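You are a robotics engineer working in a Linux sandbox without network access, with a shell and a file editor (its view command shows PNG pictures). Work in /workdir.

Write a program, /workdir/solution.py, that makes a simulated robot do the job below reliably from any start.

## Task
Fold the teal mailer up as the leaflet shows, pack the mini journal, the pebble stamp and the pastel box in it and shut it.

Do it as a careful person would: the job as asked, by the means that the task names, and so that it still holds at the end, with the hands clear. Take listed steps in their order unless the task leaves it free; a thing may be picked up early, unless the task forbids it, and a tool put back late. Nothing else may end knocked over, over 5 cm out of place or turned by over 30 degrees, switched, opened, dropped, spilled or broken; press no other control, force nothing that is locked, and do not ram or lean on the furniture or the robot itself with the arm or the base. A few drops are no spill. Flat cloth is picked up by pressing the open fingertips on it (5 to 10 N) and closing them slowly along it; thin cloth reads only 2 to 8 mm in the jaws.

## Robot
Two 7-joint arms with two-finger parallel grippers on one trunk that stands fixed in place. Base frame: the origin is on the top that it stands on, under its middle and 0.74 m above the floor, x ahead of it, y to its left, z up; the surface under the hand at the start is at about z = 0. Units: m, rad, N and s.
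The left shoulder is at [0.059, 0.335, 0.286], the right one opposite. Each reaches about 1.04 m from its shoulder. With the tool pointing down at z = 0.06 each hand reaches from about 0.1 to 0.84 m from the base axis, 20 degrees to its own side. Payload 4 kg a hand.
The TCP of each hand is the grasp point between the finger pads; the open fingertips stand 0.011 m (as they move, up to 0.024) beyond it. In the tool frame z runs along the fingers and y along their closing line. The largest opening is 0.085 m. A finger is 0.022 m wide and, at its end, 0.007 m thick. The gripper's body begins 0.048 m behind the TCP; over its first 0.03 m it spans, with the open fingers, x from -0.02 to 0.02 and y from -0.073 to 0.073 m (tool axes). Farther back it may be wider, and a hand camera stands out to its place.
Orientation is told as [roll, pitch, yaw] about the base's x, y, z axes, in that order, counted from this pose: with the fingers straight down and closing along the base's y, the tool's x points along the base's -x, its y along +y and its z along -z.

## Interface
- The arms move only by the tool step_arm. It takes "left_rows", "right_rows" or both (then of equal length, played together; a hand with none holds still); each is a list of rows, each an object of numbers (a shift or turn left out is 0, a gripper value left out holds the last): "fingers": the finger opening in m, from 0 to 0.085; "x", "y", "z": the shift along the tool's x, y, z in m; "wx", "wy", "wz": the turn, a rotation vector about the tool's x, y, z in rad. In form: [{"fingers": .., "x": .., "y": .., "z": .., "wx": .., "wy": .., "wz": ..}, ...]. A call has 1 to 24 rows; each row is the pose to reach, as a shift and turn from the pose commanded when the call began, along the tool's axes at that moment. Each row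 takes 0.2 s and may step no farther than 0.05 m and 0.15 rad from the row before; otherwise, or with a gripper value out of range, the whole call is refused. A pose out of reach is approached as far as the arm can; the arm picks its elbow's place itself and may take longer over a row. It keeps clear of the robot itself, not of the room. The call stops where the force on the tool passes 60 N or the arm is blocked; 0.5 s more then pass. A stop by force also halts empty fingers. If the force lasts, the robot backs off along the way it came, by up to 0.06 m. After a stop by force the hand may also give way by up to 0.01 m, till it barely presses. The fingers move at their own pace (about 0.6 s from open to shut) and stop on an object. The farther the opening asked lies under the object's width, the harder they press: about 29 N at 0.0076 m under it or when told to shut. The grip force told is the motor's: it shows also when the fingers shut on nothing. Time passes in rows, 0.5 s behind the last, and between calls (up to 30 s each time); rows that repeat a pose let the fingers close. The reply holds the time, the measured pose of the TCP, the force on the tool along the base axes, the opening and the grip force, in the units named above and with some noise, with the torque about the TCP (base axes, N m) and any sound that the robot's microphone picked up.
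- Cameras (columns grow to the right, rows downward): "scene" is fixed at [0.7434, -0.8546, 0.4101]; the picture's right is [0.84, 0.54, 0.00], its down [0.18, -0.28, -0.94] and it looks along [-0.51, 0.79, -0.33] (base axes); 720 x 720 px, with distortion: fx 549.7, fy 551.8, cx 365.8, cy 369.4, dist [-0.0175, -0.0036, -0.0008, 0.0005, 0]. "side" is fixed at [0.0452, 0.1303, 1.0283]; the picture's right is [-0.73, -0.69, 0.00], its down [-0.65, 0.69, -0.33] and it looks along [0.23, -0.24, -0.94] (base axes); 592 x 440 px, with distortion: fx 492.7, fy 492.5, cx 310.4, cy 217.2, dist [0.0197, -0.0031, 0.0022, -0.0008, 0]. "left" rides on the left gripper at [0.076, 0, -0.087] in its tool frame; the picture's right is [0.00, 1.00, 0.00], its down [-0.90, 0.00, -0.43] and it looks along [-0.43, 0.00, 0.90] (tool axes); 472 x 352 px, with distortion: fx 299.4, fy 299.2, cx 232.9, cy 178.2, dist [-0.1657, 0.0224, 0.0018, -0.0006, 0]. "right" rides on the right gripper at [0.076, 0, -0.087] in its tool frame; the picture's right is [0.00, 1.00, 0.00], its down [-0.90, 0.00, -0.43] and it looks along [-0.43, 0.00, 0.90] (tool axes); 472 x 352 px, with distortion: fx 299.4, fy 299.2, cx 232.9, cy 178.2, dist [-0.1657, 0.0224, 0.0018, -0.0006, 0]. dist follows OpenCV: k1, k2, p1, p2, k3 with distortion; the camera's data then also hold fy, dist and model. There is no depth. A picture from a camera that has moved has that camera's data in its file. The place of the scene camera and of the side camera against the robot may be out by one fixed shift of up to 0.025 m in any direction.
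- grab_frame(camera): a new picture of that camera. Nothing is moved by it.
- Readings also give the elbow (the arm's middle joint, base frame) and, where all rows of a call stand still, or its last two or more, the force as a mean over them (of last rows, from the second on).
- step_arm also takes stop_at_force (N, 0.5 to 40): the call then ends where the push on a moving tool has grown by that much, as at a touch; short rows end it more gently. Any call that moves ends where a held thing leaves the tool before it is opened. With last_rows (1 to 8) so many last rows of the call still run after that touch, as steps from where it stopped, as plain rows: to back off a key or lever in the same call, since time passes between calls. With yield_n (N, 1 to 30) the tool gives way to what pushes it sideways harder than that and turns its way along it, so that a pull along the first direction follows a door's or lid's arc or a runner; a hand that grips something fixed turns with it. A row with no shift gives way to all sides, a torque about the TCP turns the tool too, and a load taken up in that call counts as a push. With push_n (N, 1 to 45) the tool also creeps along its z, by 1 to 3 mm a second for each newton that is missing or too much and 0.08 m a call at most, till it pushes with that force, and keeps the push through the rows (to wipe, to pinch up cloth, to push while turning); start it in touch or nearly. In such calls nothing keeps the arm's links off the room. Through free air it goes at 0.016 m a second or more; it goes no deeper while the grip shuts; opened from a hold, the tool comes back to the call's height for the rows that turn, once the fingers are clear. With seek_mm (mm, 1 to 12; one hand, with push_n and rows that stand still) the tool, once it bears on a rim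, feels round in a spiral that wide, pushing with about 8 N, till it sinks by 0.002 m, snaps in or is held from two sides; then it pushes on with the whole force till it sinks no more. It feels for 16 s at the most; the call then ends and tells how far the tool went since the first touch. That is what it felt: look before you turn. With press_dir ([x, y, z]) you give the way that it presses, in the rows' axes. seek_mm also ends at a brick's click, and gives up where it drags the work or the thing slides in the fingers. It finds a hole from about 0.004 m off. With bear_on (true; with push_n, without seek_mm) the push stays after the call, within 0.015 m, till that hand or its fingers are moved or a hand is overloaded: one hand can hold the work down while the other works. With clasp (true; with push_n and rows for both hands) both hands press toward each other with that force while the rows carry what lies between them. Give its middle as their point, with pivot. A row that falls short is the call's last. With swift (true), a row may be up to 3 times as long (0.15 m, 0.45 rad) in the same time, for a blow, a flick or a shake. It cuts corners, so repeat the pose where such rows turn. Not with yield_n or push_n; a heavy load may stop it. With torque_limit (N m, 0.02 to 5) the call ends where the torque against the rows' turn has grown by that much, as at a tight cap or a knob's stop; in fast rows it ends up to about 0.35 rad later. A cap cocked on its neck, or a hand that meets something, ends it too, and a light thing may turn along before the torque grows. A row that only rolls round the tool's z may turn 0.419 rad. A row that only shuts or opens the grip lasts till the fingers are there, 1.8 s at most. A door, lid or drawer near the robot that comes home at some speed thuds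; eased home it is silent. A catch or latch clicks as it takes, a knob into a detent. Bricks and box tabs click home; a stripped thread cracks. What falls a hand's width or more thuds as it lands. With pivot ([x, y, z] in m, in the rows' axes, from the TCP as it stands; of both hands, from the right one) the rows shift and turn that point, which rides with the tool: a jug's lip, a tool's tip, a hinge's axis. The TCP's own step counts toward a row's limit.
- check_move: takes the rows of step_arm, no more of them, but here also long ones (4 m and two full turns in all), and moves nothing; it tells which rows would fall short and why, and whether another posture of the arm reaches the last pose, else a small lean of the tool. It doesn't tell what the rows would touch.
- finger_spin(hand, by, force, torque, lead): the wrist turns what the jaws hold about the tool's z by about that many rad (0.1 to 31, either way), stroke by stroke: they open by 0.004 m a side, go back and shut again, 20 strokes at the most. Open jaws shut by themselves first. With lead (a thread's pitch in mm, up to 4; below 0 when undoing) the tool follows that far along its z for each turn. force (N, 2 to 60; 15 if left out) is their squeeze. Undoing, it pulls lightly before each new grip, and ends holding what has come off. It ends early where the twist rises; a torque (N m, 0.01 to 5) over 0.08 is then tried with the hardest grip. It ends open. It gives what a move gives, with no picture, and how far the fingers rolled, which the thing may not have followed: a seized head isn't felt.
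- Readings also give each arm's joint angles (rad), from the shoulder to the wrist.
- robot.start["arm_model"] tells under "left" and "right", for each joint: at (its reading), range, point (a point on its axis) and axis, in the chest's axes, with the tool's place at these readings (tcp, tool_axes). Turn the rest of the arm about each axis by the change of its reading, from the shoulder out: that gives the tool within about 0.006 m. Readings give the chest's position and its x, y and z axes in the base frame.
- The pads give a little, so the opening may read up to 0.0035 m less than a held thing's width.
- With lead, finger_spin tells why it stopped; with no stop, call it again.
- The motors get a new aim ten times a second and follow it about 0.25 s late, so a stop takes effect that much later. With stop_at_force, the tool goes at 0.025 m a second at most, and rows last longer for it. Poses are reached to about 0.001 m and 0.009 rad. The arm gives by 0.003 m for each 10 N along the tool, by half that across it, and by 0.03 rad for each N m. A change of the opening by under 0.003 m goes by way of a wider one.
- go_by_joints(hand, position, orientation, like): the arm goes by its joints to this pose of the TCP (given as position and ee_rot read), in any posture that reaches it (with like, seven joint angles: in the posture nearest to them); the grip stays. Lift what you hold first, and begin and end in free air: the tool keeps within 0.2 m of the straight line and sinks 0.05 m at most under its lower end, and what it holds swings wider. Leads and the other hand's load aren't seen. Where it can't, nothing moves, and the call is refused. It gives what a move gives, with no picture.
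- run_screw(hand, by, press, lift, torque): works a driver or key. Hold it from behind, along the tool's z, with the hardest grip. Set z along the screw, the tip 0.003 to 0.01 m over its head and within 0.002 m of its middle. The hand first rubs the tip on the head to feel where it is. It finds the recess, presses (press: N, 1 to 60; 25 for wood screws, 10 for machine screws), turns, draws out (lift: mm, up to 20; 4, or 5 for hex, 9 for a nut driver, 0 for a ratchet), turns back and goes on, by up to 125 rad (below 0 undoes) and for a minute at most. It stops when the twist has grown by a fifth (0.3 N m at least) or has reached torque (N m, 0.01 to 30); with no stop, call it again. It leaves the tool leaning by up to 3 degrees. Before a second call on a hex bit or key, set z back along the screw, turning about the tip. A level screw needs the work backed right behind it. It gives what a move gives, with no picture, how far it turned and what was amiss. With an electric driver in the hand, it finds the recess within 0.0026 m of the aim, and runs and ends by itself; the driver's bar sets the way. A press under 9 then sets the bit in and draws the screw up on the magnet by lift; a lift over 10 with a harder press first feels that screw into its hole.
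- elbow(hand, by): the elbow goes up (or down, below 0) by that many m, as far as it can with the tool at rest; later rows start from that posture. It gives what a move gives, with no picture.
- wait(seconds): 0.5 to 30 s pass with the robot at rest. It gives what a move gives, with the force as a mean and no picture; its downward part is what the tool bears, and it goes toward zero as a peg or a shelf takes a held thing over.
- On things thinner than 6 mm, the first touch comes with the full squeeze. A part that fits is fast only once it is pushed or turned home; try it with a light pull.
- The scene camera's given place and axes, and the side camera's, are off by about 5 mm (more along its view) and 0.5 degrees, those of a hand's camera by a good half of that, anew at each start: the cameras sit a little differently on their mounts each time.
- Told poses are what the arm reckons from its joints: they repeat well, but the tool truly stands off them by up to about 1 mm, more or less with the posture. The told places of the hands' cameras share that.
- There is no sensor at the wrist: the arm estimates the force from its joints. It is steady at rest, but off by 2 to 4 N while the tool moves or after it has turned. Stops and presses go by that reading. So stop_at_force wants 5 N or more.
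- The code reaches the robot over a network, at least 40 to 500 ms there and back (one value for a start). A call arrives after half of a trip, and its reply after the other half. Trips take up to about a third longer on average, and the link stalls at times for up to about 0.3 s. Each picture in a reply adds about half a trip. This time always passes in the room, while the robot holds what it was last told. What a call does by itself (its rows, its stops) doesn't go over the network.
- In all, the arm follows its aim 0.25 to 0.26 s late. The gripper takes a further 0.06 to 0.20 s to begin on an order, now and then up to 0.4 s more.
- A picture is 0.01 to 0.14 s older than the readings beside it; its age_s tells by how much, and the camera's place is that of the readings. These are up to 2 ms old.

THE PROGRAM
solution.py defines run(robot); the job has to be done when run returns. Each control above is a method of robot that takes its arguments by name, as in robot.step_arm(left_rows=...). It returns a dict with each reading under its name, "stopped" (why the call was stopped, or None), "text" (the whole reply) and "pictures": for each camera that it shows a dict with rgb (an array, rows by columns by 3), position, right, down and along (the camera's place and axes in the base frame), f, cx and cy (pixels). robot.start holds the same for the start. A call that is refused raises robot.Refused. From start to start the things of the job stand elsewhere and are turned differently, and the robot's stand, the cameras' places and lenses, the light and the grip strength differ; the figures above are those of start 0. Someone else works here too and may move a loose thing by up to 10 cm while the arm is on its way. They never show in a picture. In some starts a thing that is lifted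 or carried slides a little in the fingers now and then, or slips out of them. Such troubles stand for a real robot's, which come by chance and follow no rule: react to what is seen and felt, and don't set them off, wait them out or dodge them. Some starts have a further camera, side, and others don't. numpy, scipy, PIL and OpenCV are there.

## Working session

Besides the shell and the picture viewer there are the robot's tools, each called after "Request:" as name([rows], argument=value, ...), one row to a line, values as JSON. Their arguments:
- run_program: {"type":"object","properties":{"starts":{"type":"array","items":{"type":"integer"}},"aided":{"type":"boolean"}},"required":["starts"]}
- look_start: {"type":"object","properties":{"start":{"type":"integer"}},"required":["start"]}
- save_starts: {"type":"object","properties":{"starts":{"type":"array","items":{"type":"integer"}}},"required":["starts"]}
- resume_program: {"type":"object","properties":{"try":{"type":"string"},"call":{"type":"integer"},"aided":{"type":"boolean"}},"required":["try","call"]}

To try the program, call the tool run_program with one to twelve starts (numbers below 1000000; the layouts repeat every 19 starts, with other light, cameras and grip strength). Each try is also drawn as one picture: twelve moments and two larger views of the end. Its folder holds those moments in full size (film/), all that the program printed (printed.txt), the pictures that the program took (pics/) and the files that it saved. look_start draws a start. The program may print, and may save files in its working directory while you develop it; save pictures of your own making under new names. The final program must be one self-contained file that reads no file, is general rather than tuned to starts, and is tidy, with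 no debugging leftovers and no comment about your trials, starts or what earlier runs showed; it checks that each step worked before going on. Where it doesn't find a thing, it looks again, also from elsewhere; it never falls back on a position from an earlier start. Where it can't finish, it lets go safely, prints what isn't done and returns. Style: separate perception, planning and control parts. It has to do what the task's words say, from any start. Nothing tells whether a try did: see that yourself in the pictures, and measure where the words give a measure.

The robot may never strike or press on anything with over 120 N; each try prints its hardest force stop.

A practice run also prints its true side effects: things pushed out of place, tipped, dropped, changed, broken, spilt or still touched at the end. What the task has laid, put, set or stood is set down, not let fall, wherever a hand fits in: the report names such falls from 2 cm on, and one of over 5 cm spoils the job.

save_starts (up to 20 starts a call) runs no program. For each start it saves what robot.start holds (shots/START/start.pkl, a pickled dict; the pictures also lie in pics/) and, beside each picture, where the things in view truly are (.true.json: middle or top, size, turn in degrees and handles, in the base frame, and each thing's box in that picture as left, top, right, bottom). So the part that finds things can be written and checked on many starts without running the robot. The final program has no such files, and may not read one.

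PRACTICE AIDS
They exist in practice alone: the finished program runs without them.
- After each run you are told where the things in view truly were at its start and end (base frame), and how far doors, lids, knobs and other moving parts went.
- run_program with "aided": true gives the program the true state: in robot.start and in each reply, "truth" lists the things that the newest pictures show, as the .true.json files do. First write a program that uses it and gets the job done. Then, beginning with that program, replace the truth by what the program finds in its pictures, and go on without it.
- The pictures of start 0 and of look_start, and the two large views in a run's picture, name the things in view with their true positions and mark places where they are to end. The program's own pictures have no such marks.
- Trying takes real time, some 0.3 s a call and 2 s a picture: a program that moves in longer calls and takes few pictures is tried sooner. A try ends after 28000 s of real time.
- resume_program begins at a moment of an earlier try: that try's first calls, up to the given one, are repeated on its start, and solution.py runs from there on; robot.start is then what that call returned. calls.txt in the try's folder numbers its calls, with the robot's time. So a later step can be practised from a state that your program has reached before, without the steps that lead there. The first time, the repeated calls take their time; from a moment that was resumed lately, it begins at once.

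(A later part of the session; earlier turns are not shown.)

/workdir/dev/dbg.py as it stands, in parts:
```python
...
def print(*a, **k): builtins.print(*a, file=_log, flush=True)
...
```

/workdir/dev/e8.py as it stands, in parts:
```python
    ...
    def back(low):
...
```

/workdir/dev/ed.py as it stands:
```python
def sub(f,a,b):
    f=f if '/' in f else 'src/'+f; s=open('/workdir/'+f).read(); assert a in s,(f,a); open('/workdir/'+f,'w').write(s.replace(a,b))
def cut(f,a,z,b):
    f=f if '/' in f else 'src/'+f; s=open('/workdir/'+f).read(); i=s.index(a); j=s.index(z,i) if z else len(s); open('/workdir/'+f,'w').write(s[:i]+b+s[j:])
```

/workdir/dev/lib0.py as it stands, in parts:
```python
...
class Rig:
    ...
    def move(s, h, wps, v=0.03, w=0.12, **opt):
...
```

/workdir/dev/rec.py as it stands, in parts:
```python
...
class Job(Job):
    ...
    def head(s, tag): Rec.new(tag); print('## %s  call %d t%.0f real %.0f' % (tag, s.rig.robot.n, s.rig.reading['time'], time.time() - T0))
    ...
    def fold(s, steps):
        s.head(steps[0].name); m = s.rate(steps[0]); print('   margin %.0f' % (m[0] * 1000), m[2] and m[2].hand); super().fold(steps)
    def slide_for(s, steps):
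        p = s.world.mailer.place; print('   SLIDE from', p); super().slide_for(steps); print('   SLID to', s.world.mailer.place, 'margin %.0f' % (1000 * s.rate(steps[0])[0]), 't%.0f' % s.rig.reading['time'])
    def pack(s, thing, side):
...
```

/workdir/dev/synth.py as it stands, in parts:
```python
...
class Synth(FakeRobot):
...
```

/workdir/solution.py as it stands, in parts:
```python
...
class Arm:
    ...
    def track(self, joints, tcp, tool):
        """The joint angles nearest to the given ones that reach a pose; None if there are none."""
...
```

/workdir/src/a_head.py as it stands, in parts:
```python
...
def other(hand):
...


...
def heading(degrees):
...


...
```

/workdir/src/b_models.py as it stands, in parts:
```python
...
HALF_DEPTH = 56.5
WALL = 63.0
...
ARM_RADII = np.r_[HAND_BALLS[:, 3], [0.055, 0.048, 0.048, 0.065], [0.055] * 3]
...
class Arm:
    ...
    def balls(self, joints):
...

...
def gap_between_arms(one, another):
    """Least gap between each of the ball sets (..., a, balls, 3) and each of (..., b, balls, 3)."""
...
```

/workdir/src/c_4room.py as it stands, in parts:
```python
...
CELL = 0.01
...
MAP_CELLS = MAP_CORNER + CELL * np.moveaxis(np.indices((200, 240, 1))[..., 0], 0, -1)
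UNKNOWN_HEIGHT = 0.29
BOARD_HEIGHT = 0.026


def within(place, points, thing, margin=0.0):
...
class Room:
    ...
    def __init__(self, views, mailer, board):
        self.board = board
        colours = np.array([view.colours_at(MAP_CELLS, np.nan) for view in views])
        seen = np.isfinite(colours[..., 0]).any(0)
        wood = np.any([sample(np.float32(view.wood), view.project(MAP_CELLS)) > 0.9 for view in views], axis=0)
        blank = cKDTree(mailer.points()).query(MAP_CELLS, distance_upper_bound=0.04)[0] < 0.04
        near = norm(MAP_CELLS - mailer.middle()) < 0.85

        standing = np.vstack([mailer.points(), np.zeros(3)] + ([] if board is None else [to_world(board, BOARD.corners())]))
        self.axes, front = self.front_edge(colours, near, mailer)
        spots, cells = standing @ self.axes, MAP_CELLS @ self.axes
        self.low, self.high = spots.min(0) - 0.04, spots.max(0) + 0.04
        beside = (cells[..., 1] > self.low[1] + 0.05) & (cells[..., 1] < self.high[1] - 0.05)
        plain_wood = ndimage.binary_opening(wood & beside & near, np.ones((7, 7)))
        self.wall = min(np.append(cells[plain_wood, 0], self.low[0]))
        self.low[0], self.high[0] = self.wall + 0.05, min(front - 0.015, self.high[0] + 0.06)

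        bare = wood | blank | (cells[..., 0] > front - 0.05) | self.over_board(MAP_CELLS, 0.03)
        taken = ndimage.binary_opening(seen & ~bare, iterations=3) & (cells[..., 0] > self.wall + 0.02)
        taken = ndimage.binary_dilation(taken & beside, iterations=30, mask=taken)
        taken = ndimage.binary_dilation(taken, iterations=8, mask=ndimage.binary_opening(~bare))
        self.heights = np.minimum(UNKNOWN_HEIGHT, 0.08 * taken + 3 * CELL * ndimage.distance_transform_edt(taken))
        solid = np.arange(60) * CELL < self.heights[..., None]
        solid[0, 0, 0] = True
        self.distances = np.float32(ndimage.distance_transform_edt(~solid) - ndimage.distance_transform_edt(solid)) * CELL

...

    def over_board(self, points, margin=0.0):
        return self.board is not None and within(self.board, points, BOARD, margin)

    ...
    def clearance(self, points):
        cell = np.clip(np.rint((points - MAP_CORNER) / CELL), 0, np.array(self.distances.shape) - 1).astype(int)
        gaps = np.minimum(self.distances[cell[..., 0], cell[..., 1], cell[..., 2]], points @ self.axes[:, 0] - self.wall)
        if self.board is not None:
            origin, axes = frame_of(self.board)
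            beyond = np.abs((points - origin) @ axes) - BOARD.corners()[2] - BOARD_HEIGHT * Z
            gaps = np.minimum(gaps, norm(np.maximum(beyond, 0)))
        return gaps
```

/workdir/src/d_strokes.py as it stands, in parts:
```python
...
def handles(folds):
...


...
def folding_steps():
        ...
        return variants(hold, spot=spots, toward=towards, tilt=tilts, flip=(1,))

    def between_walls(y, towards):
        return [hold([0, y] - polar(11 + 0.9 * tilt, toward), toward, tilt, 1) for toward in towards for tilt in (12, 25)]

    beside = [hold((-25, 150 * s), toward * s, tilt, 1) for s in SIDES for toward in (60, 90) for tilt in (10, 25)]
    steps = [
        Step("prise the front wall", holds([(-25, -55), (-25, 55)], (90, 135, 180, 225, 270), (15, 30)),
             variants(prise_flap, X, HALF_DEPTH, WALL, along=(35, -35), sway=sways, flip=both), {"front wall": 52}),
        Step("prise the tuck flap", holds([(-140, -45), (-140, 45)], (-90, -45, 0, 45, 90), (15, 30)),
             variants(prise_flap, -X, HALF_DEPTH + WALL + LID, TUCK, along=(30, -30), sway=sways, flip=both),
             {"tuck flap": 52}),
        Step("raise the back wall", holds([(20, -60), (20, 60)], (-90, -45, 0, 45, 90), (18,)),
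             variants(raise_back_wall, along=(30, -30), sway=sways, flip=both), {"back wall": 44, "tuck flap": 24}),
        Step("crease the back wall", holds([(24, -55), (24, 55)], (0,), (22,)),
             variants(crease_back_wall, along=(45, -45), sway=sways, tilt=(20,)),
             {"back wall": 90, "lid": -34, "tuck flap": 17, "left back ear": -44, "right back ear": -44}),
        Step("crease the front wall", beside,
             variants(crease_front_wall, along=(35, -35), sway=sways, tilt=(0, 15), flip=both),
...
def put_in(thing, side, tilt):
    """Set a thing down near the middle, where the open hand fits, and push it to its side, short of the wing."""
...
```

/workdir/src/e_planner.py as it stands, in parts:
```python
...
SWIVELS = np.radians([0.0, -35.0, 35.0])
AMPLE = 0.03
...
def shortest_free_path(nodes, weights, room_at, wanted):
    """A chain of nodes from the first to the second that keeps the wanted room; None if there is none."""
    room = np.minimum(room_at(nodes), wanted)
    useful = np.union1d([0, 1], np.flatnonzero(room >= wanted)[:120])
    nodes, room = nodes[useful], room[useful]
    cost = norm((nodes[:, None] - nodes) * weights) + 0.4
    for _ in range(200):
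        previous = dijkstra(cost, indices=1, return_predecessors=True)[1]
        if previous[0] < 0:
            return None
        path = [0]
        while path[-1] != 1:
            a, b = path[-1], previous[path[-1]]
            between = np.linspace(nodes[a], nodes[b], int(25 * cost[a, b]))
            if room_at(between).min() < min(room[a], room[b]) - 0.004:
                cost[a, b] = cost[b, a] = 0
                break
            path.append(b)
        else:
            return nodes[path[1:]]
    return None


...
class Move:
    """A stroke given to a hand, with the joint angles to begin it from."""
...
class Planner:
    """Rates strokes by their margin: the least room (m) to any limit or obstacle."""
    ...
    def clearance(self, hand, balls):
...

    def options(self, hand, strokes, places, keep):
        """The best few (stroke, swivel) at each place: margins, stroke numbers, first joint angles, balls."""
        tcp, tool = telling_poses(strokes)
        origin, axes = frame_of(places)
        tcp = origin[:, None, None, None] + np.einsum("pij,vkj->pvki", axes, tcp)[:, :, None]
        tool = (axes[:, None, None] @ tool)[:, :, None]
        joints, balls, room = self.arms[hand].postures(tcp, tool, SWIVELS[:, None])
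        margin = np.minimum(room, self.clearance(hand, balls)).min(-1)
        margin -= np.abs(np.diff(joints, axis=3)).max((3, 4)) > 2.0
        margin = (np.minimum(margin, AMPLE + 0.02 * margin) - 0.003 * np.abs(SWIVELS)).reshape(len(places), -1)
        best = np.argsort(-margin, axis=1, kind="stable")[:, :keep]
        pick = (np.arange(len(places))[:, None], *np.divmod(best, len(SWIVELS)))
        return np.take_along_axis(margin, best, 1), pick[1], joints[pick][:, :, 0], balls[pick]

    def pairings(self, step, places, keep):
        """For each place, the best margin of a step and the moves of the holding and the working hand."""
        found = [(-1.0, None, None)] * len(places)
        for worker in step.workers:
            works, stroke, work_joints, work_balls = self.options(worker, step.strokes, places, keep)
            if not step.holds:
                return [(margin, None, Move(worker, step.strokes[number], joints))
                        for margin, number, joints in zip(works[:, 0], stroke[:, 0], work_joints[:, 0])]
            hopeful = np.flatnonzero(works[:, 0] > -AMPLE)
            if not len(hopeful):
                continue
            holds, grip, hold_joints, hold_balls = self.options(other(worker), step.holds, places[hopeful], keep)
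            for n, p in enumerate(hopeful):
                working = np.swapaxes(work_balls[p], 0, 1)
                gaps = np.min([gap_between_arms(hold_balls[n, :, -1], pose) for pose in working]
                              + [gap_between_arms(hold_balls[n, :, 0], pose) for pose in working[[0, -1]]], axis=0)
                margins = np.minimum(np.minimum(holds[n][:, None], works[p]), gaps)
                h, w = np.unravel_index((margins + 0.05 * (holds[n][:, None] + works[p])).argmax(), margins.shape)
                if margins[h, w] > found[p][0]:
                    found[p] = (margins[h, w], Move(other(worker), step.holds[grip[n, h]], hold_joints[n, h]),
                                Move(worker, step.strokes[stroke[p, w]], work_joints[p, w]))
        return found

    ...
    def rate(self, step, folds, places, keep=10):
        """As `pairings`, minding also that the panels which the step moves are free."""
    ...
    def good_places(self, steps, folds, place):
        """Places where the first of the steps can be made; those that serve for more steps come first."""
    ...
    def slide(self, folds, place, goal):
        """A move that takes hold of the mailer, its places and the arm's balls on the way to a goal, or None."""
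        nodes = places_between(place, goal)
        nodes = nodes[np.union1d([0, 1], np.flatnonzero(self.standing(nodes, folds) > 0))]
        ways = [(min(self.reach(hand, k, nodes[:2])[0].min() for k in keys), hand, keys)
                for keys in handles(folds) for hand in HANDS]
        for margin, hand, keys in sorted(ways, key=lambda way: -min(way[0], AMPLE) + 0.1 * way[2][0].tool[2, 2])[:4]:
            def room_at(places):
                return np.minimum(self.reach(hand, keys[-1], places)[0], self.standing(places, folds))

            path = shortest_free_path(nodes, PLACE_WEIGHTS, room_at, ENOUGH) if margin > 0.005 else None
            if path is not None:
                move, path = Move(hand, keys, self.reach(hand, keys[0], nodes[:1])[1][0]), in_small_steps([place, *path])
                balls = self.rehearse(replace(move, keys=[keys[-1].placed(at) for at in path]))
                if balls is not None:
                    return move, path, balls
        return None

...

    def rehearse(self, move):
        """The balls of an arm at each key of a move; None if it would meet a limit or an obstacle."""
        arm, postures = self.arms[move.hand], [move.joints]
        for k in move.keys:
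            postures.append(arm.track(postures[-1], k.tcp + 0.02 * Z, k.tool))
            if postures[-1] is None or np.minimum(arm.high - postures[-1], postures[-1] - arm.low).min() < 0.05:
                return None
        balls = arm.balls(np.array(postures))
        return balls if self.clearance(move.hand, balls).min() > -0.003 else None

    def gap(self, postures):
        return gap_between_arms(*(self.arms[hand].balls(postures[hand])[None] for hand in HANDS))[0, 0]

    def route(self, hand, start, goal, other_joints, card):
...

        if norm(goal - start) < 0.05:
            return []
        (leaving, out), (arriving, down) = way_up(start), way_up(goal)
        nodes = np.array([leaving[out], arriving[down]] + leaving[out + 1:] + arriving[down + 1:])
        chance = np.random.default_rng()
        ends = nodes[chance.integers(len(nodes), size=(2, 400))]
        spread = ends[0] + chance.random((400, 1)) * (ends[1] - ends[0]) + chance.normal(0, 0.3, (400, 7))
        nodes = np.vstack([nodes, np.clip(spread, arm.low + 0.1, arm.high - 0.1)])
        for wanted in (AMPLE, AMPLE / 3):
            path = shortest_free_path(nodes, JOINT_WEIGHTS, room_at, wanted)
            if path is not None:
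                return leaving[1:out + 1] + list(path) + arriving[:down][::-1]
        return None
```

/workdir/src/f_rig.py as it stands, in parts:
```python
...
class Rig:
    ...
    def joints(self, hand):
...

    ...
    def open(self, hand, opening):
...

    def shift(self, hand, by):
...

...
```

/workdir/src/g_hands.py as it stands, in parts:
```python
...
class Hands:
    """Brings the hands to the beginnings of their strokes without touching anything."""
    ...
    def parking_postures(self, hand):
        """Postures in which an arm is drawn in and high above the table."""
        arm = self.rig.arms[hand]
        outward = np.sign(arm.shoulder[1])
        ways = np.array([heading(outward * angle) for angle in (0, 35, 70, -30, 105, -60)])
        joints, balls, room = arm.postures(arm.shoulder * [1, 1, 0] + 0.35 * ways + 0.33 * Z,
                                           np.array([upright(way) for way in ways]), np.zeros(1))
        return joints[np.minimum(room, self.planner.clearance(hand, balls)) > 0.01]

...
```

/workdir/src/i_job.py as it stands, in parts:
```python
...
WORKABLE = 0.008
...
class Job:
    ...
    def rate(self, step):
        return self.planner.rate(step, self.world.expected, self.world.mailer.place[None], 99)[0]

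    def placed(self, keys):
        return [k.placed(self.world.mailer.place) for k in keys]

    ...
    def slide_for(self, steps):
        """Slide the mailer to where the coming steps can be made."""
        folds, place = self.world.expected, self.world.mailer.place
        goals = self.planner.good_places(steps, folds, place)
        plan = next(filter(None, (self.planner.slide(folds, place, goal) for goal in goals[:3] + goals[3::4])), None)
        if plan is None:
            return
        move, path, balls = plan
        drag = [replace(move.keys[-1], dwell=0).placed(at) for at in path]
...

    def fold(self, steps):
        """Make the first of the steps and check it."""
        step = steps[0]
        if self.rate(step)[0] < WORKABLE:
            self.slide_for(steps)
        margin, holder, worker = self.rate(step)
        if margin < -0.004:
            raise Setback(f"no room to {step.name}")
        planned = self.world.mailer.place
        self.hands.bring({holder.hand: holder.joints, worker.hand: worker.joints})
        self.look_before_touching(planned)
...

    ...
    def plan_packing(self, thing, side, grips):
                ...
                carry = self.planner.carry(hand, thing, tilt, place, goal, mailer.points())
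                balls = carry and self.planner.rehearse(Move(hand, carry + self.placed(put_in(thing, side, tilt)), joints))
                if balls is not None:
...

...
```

```bash
cd /workdir && export OMP_NUM_THREADS=1 OPENBLAS_NUM_THREADS=1 QUICK=1; cat > tmp/d1.py <<'E'
__name__='x'; exec(open('/workdir/dev/synth.py').read())
r0=Planner.route; b0=Hands.bring
def route(s,hand,a,b,o,card):
    t=time.time(); r=r0(s,hand,a,b,o,card); B=s.arms[hand].balls(np.array([a,b])); c=cKDTree(card).query(B)[0]-ARM_RADII
    if r is None or c.min()<-.008: print(' route',hand,r is not None,'%.1fs'%(time.time()-t),a.round(1),b.round(1),'clear',s.clearance(hand,B),'arms',gap_between_arms(B,s.arms[other(hand)].balls(o)[None])[:,0],'card',c.min(1),c.argmin(1),B[:,0],file=sys.stderr)
    return r
Planner.route=route; ATTEMPTS=1
import builtins
route.__globals__['bp']=builtins.print
E
sed -i 's/: print(. route/: bp(" route"," /; s/" ,hand/",hand/; s/" '"'"',hand/",hand/' tmp/d1.py; echo "trial(int(sys.argv[1]))" >> tmp/d1.py; timeout 100 python3 tmp/d1.py 4 2>&1 | head -12;  timeout 100 python3 tmp/d1.py 11; timeout 100 python3 tmp/d1.py 7 2>&1 | head
```

```text
  File "/workdir/tmp/d1.py", line 5
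    if r is None or c.min()<-.008: bp(" route",",hand,r is not None,'%.1fs'%(time.time()-t),a.round(1),b.round(1),'clear',s.clearance(hand,B),'arms',gap_between_arms(B,s.arms[other(hand)].balls(o)[None])[:,0],'card',c.min(1),c.argmin(1),B[:,0],file=sys.stderr)
                                               ^
SyntaxError: unterminated string literal (detected at line 5)
  File "/workdir/tmp/d1.py", line 5
    if r is None or c.min()<-.008: bp(" route",",hand,r is not None,'%.1fs'%(time.time()-t),a.round(1),b.round(1),'clear',s.clearance(hand,B),'arms',gap_between_arms(B,s.arms[other(hand)].balls(o)[None])[:,0],'card',c.min(1),c.argmin(1),B[:,0],file=sys.stderr)
                                               ^
SyntaxError: unterminated string literal (detected at line 5)  File "/workdir/tmp/d1.py", line 5
    if r is None or c.min()<-.008: bp(" route",",hand,r is not None,'%.1fs'%(time.time()-t),a.round(1),b.round(1),'clear',s.clearance(hand,B),'arms',gap_between_arms(B,s.arms[other(hand)].balls(o)[None])[:,0],'card',c.min(1),c.argmin(1),B[:,0],file=sys.stderr)
                                               ^
SyntaxError: unterminated string literal (detected at line 5)
```

```bash
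cd /workdir && export OMP_NUM_THREADS=1 OPENBLAS_NUM_THREADS=1 QUICK=1; sed -i 's/" route",",hand/" route",hand/' tmp/d1.py; timeout 100 python3 tmp/d1.py 4 2>&1 | head -8;  timeout 100 python3 tmp/d1.py 11; timeout 100 python3 tmp/d1.py 7 2>&1 | head -6
```

```text
 route left False 1.0s [-1.8  0.1 -0.   1.7 -0.   1.4  0. ] [ 0.8  0.6  0.   1.9 -0.   0.6  1.4] clear [0.011 0.004] arms [0.521 0.047] card [0.495 0.041] [16  0] [[-0.029  0.668  0.322]
 [ 0.356  0.006  0.056]]
 route left False 1.0s [-1.8  0.1 -0.   1.7 -0.   1.4  0. ] [0.5 0.1 0.  1.7 0.  1.4 0. ] clear [0.011 0.038] arms [0.118 0.069] card [0.495 0.338] [16  0] [[-0.029  0.668  0.322]
 [ 0.362  0.154  0.322]]
 route left False 1.0s [-1.8  0.1 -0.   1.7 -0.   1.4  0. ] [ 0.8  0.6  0.   1.9 -0.   0.6  1.4] clear [0.011 0.004] arms [0.561 0.23 ] card [0.495 0.041] [16  0] [[-0.029  0.668  0.322]
 [ 0.356  0.006  0.056]]
 route left False 0.9s [-1.8  0.1 -0.   1.7 -0.   1.4  0. ] [ 0.8  0.6  0.   1.9 -0.   0.6  1.4] clear [0.011 0.004] arms [0.521 0.047] card [0.495 0.041] [16  0] [[-0.029  0.668  0.322]
 [ 0.356  0.006  0.056]]
11 survey 0s [0. 0. 0.].[0.10 32]...................PPP.<The mailer is folded, packed and shut.> sim 736s cpu 18s {'card': (-13, 'fold the left lid wing/swing/512')}
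7 survey 0s [0. 0. 0.]..[0.05 -13]....[0.03 107]...[0.19 41]........[0.10 6]...PPP.<The mailer is folded, packed and shut.> sim 824s cpu 25s {'card': (-3, 'fold the left lid wing/swing/607')} route left True 0.1s [-0.9  0.4 -0.1  2.2 -0.6  1.1 -0.5] [-0.4  0.6 -1.1  2.1  0.8  0.9 -1.3] clear [0.147 0.188] arms [0.359 0.207] card [ 0.046 -0.013] [0 7] [[0.324 0.338 0.168]
 [0.37  0.211 0.116]]
```

```bash
cd /workdir && export OMP_NUM_THREADS=1 OPENBLAS_NUM_THREADS=1; python3 - <<'E'
exec(open('dev/ed.py').read())
sub('e_planner.py','''        nodes = np.vstack([nodes, np.clip(spread''','''        spread[::2, 1] -= chance.random(200)
        nodes = np.vstack([nodes, np.clip(spread''')
sub('c_4room.py','''        gaps = np.minimum(self.distances[cell[..., 0], cell[..., 1], cell[..., 2]], points @ self.axes[:, 0] - self.wall)''','''        to_wall = points @ (self.axes[:, 0] - WALL_ALLOWANCE * Z) - self.wall
        gaps = np.minimum(self.distances[cell[..., 0], cell[..., 1], cell[..., 2]], to_wall)''')
sub('c_4room.py','BOARD_HEIGHT = 0.026\n','BOARD_HEIGHT = 0.026\nWALL_ALLOWANCE = 0.03\n')
sub('i_job.py','''        return self.planner.rate(step, self.world.expected, self.world.mailer.place[None], 99)[0]
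''','''        """The margin and the moves of a step where the mailer lies."""
        margin, holder, worker = self.planner.rate(step, self.world.expected, self.world.mailer.place[None], 99)[0]
        if margin > 0 and self.planner.rehearse(replace(worker, keys=self.placed(worker.keys))) is None:
            margin = 0.0
        return margin, holder, worker
''')
sub('i_job.py',"goals = self.planner.good_places(steps, folds, place)","goals = self.planner.good_places(steps, folds, place) if handles(folds) else []")
sub('g_hands.py','''        return joints[np.minimum(room, self.planner.clearance(hand, balls)) > 0.01]''','''        return joints[np.minimum(room + 0.02, self.planner.clearance(hand, balls)) > AMPLE]''')
sub('g_hands.py','0.35 * ways + 0.33 * Z','0.35 * ways + 0.36 * Z')
E
rm tmp/room*.pkl; export QUICK=1; (timeout 560 python3 dev/synth.py 4 6 2 5 0 3 7 8 9 > tmp/o1 2>&1 &) ; timeout 560 python3 dev/synth.py 35 29 30 31 32 33 34 36 37 > tmp/o2 2>&1; sleep 15; cat tmp/o1 tmp/o2 | sed 's/<The mailer is folded, packed and shut.>/OK/;s/survey [^]]*]//;s/.card.: ([-0-9]*, .fold the left lid[^)]*)//'
```

```text
4 [0.00 0].[0.08 41].....[0.21 53]...[0.25 91].........[0.03 -8]..PPP.OK sim 1018s cpu 72s {'arms': (-38, 'shut the lid/row/1003'), 'leaf': (-7, 'prise the tuck flap/row/114'), }
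6 .[0.09 36].....[0.20 52]...[0.16 42]........[0.07 -21]...PPP.OK sim 931s cpu 62s {'card': (-4, 'fold the tuck flap/swing/729')}
2 .[0.13 -45].......[0.10 70].........[0.10 -16]..[0.08 4].PPP.OK sim 933s cpu 65s {}
5 .[0.07 -10].......[0.03 7].........[0.04 -5]...PPP.OK sim 897s cpu 56s {}
0 .......[0.12 17].............PPP.OK sim 836s cpu 49s {}
3 .[0.20 -14].......[0.12 22]............PPP.OK sim 861s cpu 54s {}
7 ..[0.20 29]....[0.17 60]...[0.16 37]........[0.05 -18]...PPP.OK sim 911s cpu 58s {'card': (-4, 'fold the tuck flap/swing/720')}
8 .[0.04 -26]...................PPP.OK sim 836s cpu 58s {}
16 ....[0.03 95].....[0.16 21]........[0.03 -5]...PPP.OK sim 885s cpu 54s {}
10 .[0.11 -37].......[0.13 20]............PPP[0.07 2].OK sim 930s cpu 57s {}
11 .[0.10 -156]......[0.01 0].............PPP.OK sim 956s cpu 59s {}
12 ...[0.13 35].................PPP.OK sim 813s cpu 42s {}
13 .[0.09 19]................[0.05 0]...PPP.OK sim 872s cpu 62s {'card': (-4, 'fold the tuck flap/swing/666')}
14 ....................PPP.OK sim 838s cpu 46s {}
15 .[0.08 29]...................PPP.OK sim 816s cpu 45s {}
17 ......[0.06 0]..............PPP.OK sim 832s cpu 44s {}
18 .[0.02 65]....[0.13 98]...[0.21 -81].........[0.08 71]...PPP.OK sim 962s cpu 59s {'stand': (-8, 'prise the right inner wall/row/555'), 'card': (-3, 'fold the tuck flap/swing/745')}
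```

```bash
cd /workdir && export OMP_NUM_THREADS=1 OPENBLAS_NUM_THREADS=1; python3 - <<'E'
exec(open('dev/ed.py').read())
cut('e_planner.py','    def rehearse','    def gap(','''    def rehearse(self, move):
        """The margin of a move and the arm's balls at its keys, with the elbow drifting as the robot lets it."""
        arm, postures, reached = self.arms[move.hand], [move.joints], True
        for k in move.keys:
            joints = arm.track(postures[-1], k.tcp, k.tool) if reached else None
            reached = joints is not None
            postures.append(joints if reached else postures[-1])
        postures = np.array(postures[1:])
        balls, slack = arm.balls(postures), np.minimum(arm.high - postures, postures - arm.low).min()
        return min(0.15 * (slack - 0.03), self.clearance(move.hand, balls).min()) if reached else -1.0, balls

''')
sub('e_planner.py','''    def options(self, hand, strokes, places, keep):
        """The best few (stroke, swivel) at each place: margins, stroke numbers, first joint angles, balls."""''','''    def options(self, hand, strokes, places, exact):
        """The best few (stroke, swivel) at each place: margins, stroke numbers, first joint angles, balls.

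        With `exact` there is one place, and the strokes are rehearsed there.
        """''')
sub('e_planner.py','[:, :keep]','[:, :24 if exact else 10]')
sub('e_planner.py','''        return np.take_along_axis(margin, best, 1), pick[1], joints[pick][:, :, 0], balls[pick]
''','''        margin, numbers, joints, balls = np.take_along_axis(margin, best, 1), pick[1], joints[pick][:, :, 0], balls[pick]
        if exact:
            rehearsals = [self.rehearse(Move(hand, [k.placed(places[0]) for k in strokes[number]], first))
                          for number, first in zip(numbers[0], joints[0])]
            margin = np.minimum(margin, [room for room, _ in rehearsals])
            balls = np.array([[along for _, along in rehearsals]])
        return margin, numbers, joints, balls
''')
s=open('src/e_planner.py').read().replace('places, keep)','places, exact)').replace('places[hopeful], keep)','places[hopeful], exact)').replace('keep=10','exact=False').replace('works[:, 0] > -AMPLE','works.max(1) > -AMPLE'); open('src/e_planner.py','w').write(s)
cut('i_job.py','        margin, holder, worker = self.planner.rate','\n    def placed','''        return self.planner.rate(step, self.world.expected, self.world.mailer.place[None], exact=True)[0]
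''')
sub('i_job.py','''        if self.rate(step)[0] < WORKABLE:
            self.slide_for(steps)
        margin, holder, worker = self.rate(step)
''','''        margin, holder, worker = self.rate(step)
        if margin < WORKABLE:
            self.slide_for(steps)
            margin, holder, worker = self.rate(step)
''')
sub('e_planner.py','''                balls = self.rehearse(replace(move, keys=[keys[-1].placed(at) for at in path]))
                if balls is not None:''','''                margin, balls = self.rehearse(replace(move, keys=[keys[-1].placed(at) for at in path]))
                if margin > 0:''')
cut('i_job.py','                balls = carry and','        return None','''                keys = (carry or []) + self.placed(put_in(thing, side, tilt))
                margin, balls = self.planner.rehearse(Move(hand, keys, joints))
                if carry and margin > 0:
                    return (hand, tilt, place, joints), carry, balls
''')
sub('dev/rec.py',"s.head(steps[0].name); m = s.rate(steps[0]); print('   margin %.0f' % (m[0] * 1000), m[2] and m[2].hand); super().fold(steps)","s.head(steps[0].name); super().fold(steps)\n    def rate(s, step): m = super().rate(step); print('   margin %.0f' % (m[0] * 1000), m[2] and m[2].hand); return m")
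sub('dev/rec.py'," 'margin %.0f' % (1000 * s.rate(steps[0])[0]),","")
E
export QUICK=1; (timeout 300 python3 dev/synth.py 4 2 7 > tmp/o1 2>&1 &) ; timeout 300 python3 dev/synth.py 18 13 > tmp/o2 2>&1
cat > tmp/t1.py <<'E'
__name__='x'; exec(open('/workdir/dev/synth.py').read()); os.makedirs('/tmp/w',exist_ok=True); os.chdir('/tmp/w'); R=Synth(12)
G={}; exec(open('/workdir/solution.py').read(),G); G['run'](R)
E
dev/mk dev/rec.py; python3 tmp/t1.py; cat tmp/o1 tmp/o2 | sed 's/<The mailer is folded, packed and shut.>/OK/;s/survey [^]]*]//;s/.card.: ([-0-9]*, .fold the left lid[^)]*)//'; tail -22 /tmp/w/log.txt; du -sh /tmp/w
```

```text
4 [0.00 0]<Attempt 1 failed: no room to prise the tuck flap>[0.00 0]<Attempt 2 failed: no room to prise the tuck flap>[0.00 0]<Attempt 3 failed: no room to prise the tuck flap>[0.00 0]<Attempt 4 failed: no room to prise the tuck flap>[0.00 0]<Attempt 5 failed: no room to prise the tuck flap><Stopped (too many failed attempts). Not done: fold it up, pack it, shut it.> sim 0s cpu 13s {}
2 .[0.07 -73].......[0.25 -83].........[0.11 -35]...PPP.OK sim 844s cpu 40s {}
7 ..[0.23 35]....[0.22 46]...[0.26 68]..........[0.04 4].PPP.OK sim 878s cpu 27s {}
9 ..[0.13 -21]......[0.07 18].........[0.18 -6]...PPP.OK sim 901s cpu 80s {}
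18 .[0.08 57]....[0.05 103]...[0.01 -8]........[0.16 4]....PPP.OK sim 883s cpu 44s {'card': (-2, 'fold the tuck flap/swing/657')}
13 .[0.11 14]...................PPP.OK sim 759s cpu 21s {}
## prise the front wall  call 127 t212 real 48
   margin 31 right
   fit 0.01 d0.3 at 383 375 -28.8
   fit 0.01 d0.4 at 383 375 -28.8
   .in give [0 0 0] w0
   .lift give [0 0 0] w0
   fit 0.01 d0.3 at 383 375 -28.8
   fit 0.01 d0.3 at 383 375 -28.8
   VERDICT False -0 true None
Attempt 4 failed: couldn't prise the front wall
## prise the front wall  call 155 t255 real 53
   margin 31 right
   fit 0.01 d0.3 at 383 375 -28.8
   fit 0.01 d0.4 at 383 375 -28.8
   .in give [0 0 0] w0
   .lift give [0 0 0] w0
   fit 0.01 d0.3 at 383 375 -28.8
   fit 0.01 d0.3 at 383 375 -28.8
   VERDICT False -0 true None
Attempt 5 failed: couldn't prise the front wall
Stopped (too many failed attempts). Not done: fold it up, pack it, shut it.
## end  call 183 t298 real 58
1.9M	/tmp/w
```

```bash
cd /workdir && export OMP_NUM_THREADS=1 OPENBLAS_NUM_THREADS=1; python3 - <<'E'
exec(open('dev/ed.py').read())
cut('c_4room.py','        self.heights = ','        solid = ','''        self.heights = self.leaning_heights(taken)
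''')
sub('c_4room.py','''    def over_board''','''    def leaning_heights(self, taken):
        """Heights over the taken cells: the leaflet's stand faces the table's front and leans back."""
        depth = np.zeros(taken.shape)
        for cells, bearing in itertools.product(range(1, 14), (-25, 0, 25)):
            ahead = ndimage.shift(taken, -cells * (self.axes @ heading(bearing))[:2], order=0)
            depth[ahead] = cells * CELL
        return taken * np.minimum(STAND_HEIGHT, 0.02 + STAND_SLOPE * depth)

    def over_board''')
sub('c_4room.py','UNKNOWN_HEIGHT = 0.29','STAND_HEIGHT = 0.29\nSTAND_SLOPE = 2.2')
s=open('src/c_4room.py').read().replace('STAND_','LEAFLET_').replace("leaflet's stand","leaflet"); open('src/c_4room.py','w').write(s)
sub('d_strokes.py','prise_flap, X, HALF_DEPTH, WALL, along=(35, -35)','prise_flap, X, HALF_DEPTH, WALL, along=(35, -35, 70, -70)')
sub('d_strokes.py','TUCK, along=(30, -30)','TUCK, along=(30, -30, 48, -48)')
sub('e_planner.py','''        margin = (np.minimum(margin, AMPLE + 0.02 * margin) - 0.003 * np.abs(SWIVELS)).reshape(len(places), -1)''','''        reluctance = 0.003 * np.abs(SWIVELS) + 0.002 * np.linspace(0, 1, len(strokes))[:, None]
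        margin = (np.minimum(margin, AMPLE + 0.01 * margin) - reluctance).reshape(len(places), -1)''')
E
rm tmp/room*.pkl; export QUICK=1; (timeout 300 python3 dev/synth.py 4 > tmp/o1 2>&1 &) ; timeout 300 python3 dev/synth.py 6 > tmp/o2 2>&1; sleep 20; cat tmp/o1 tmp/o2; dev/mk dev/rec.py
```

```text
4 survey 93s [0. 0. 0.].[0.09 45]....[0.13 55]....[0.19 41]........[0.12 8]...PPP.<The mailer is folded, packed and shut.> sim 939s cpu 75s {'leaf': (-5, 'prise the tuck flap/row/111'), 'card': (-3, 'fold the left lid wing/swing/679')}
6 survey 93s [0. 0. 0.].[0.09 38].....[0.19 50]...[0.13 35]........[0.06 -14]...PPP.<The mailer is folded, packed and shut.> sim 936s cpu 70s {'leaf': (-4, 'fold the left lid wing/swing/697'), 'card': (-3, 'fold the left lid wing/swing/705')}
```

```bash
cd /workdir && ls && wc -l src/* dev/* 2>/dev/null | tail -40 && ls runs | tail
```

```text
dev
pics
runs
shots
sim
solution.py
src
start0
tmp
   111 src/a_head.py
   216 src/b_models.py
    91 src/c_1views.py
   152 src/c_2mailer.py
    98 src/c_3things.py
    94 src/c_4room.py
   365 src/d_strokes.py
   302 src/e_planner.py
   113 src/f_rig.py
    86 src/g_hands.py
   136 src/h_eyes.py
   173 src/i_job.py
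    21 dev/NOTES.md
    21 dev/arm.py
    63 dev/dbg.py
    23 dev/e1.py
    29 dev/e2.py
    23 dev/e3.py
    26 dev/e4.py
    23 dev/e5.py
    28 dev/e6.py
    41 dev/e7.py
    51 dev/e8.py
    20 dev/e9.py
     4 dev/ed.py
    46 dev/fake.py
     2 dev/lg
   106 dev/lib0.py
     2 dev/mk
    11 dev/mont.py
    62 dev/off.py
    81 dev/rec.py
   146 dev/rooms.pkl
    10 dev/rooms.py
    95 dev/synth.py
    24 dev/ut.py
    15 dev/x0.py
    13 dev/x1.py
  2923 total
013_start17
014_start17
015_start14
015_start17
016_start14
016_start17
017_start14
018_start14
019_start14
020_start14
```

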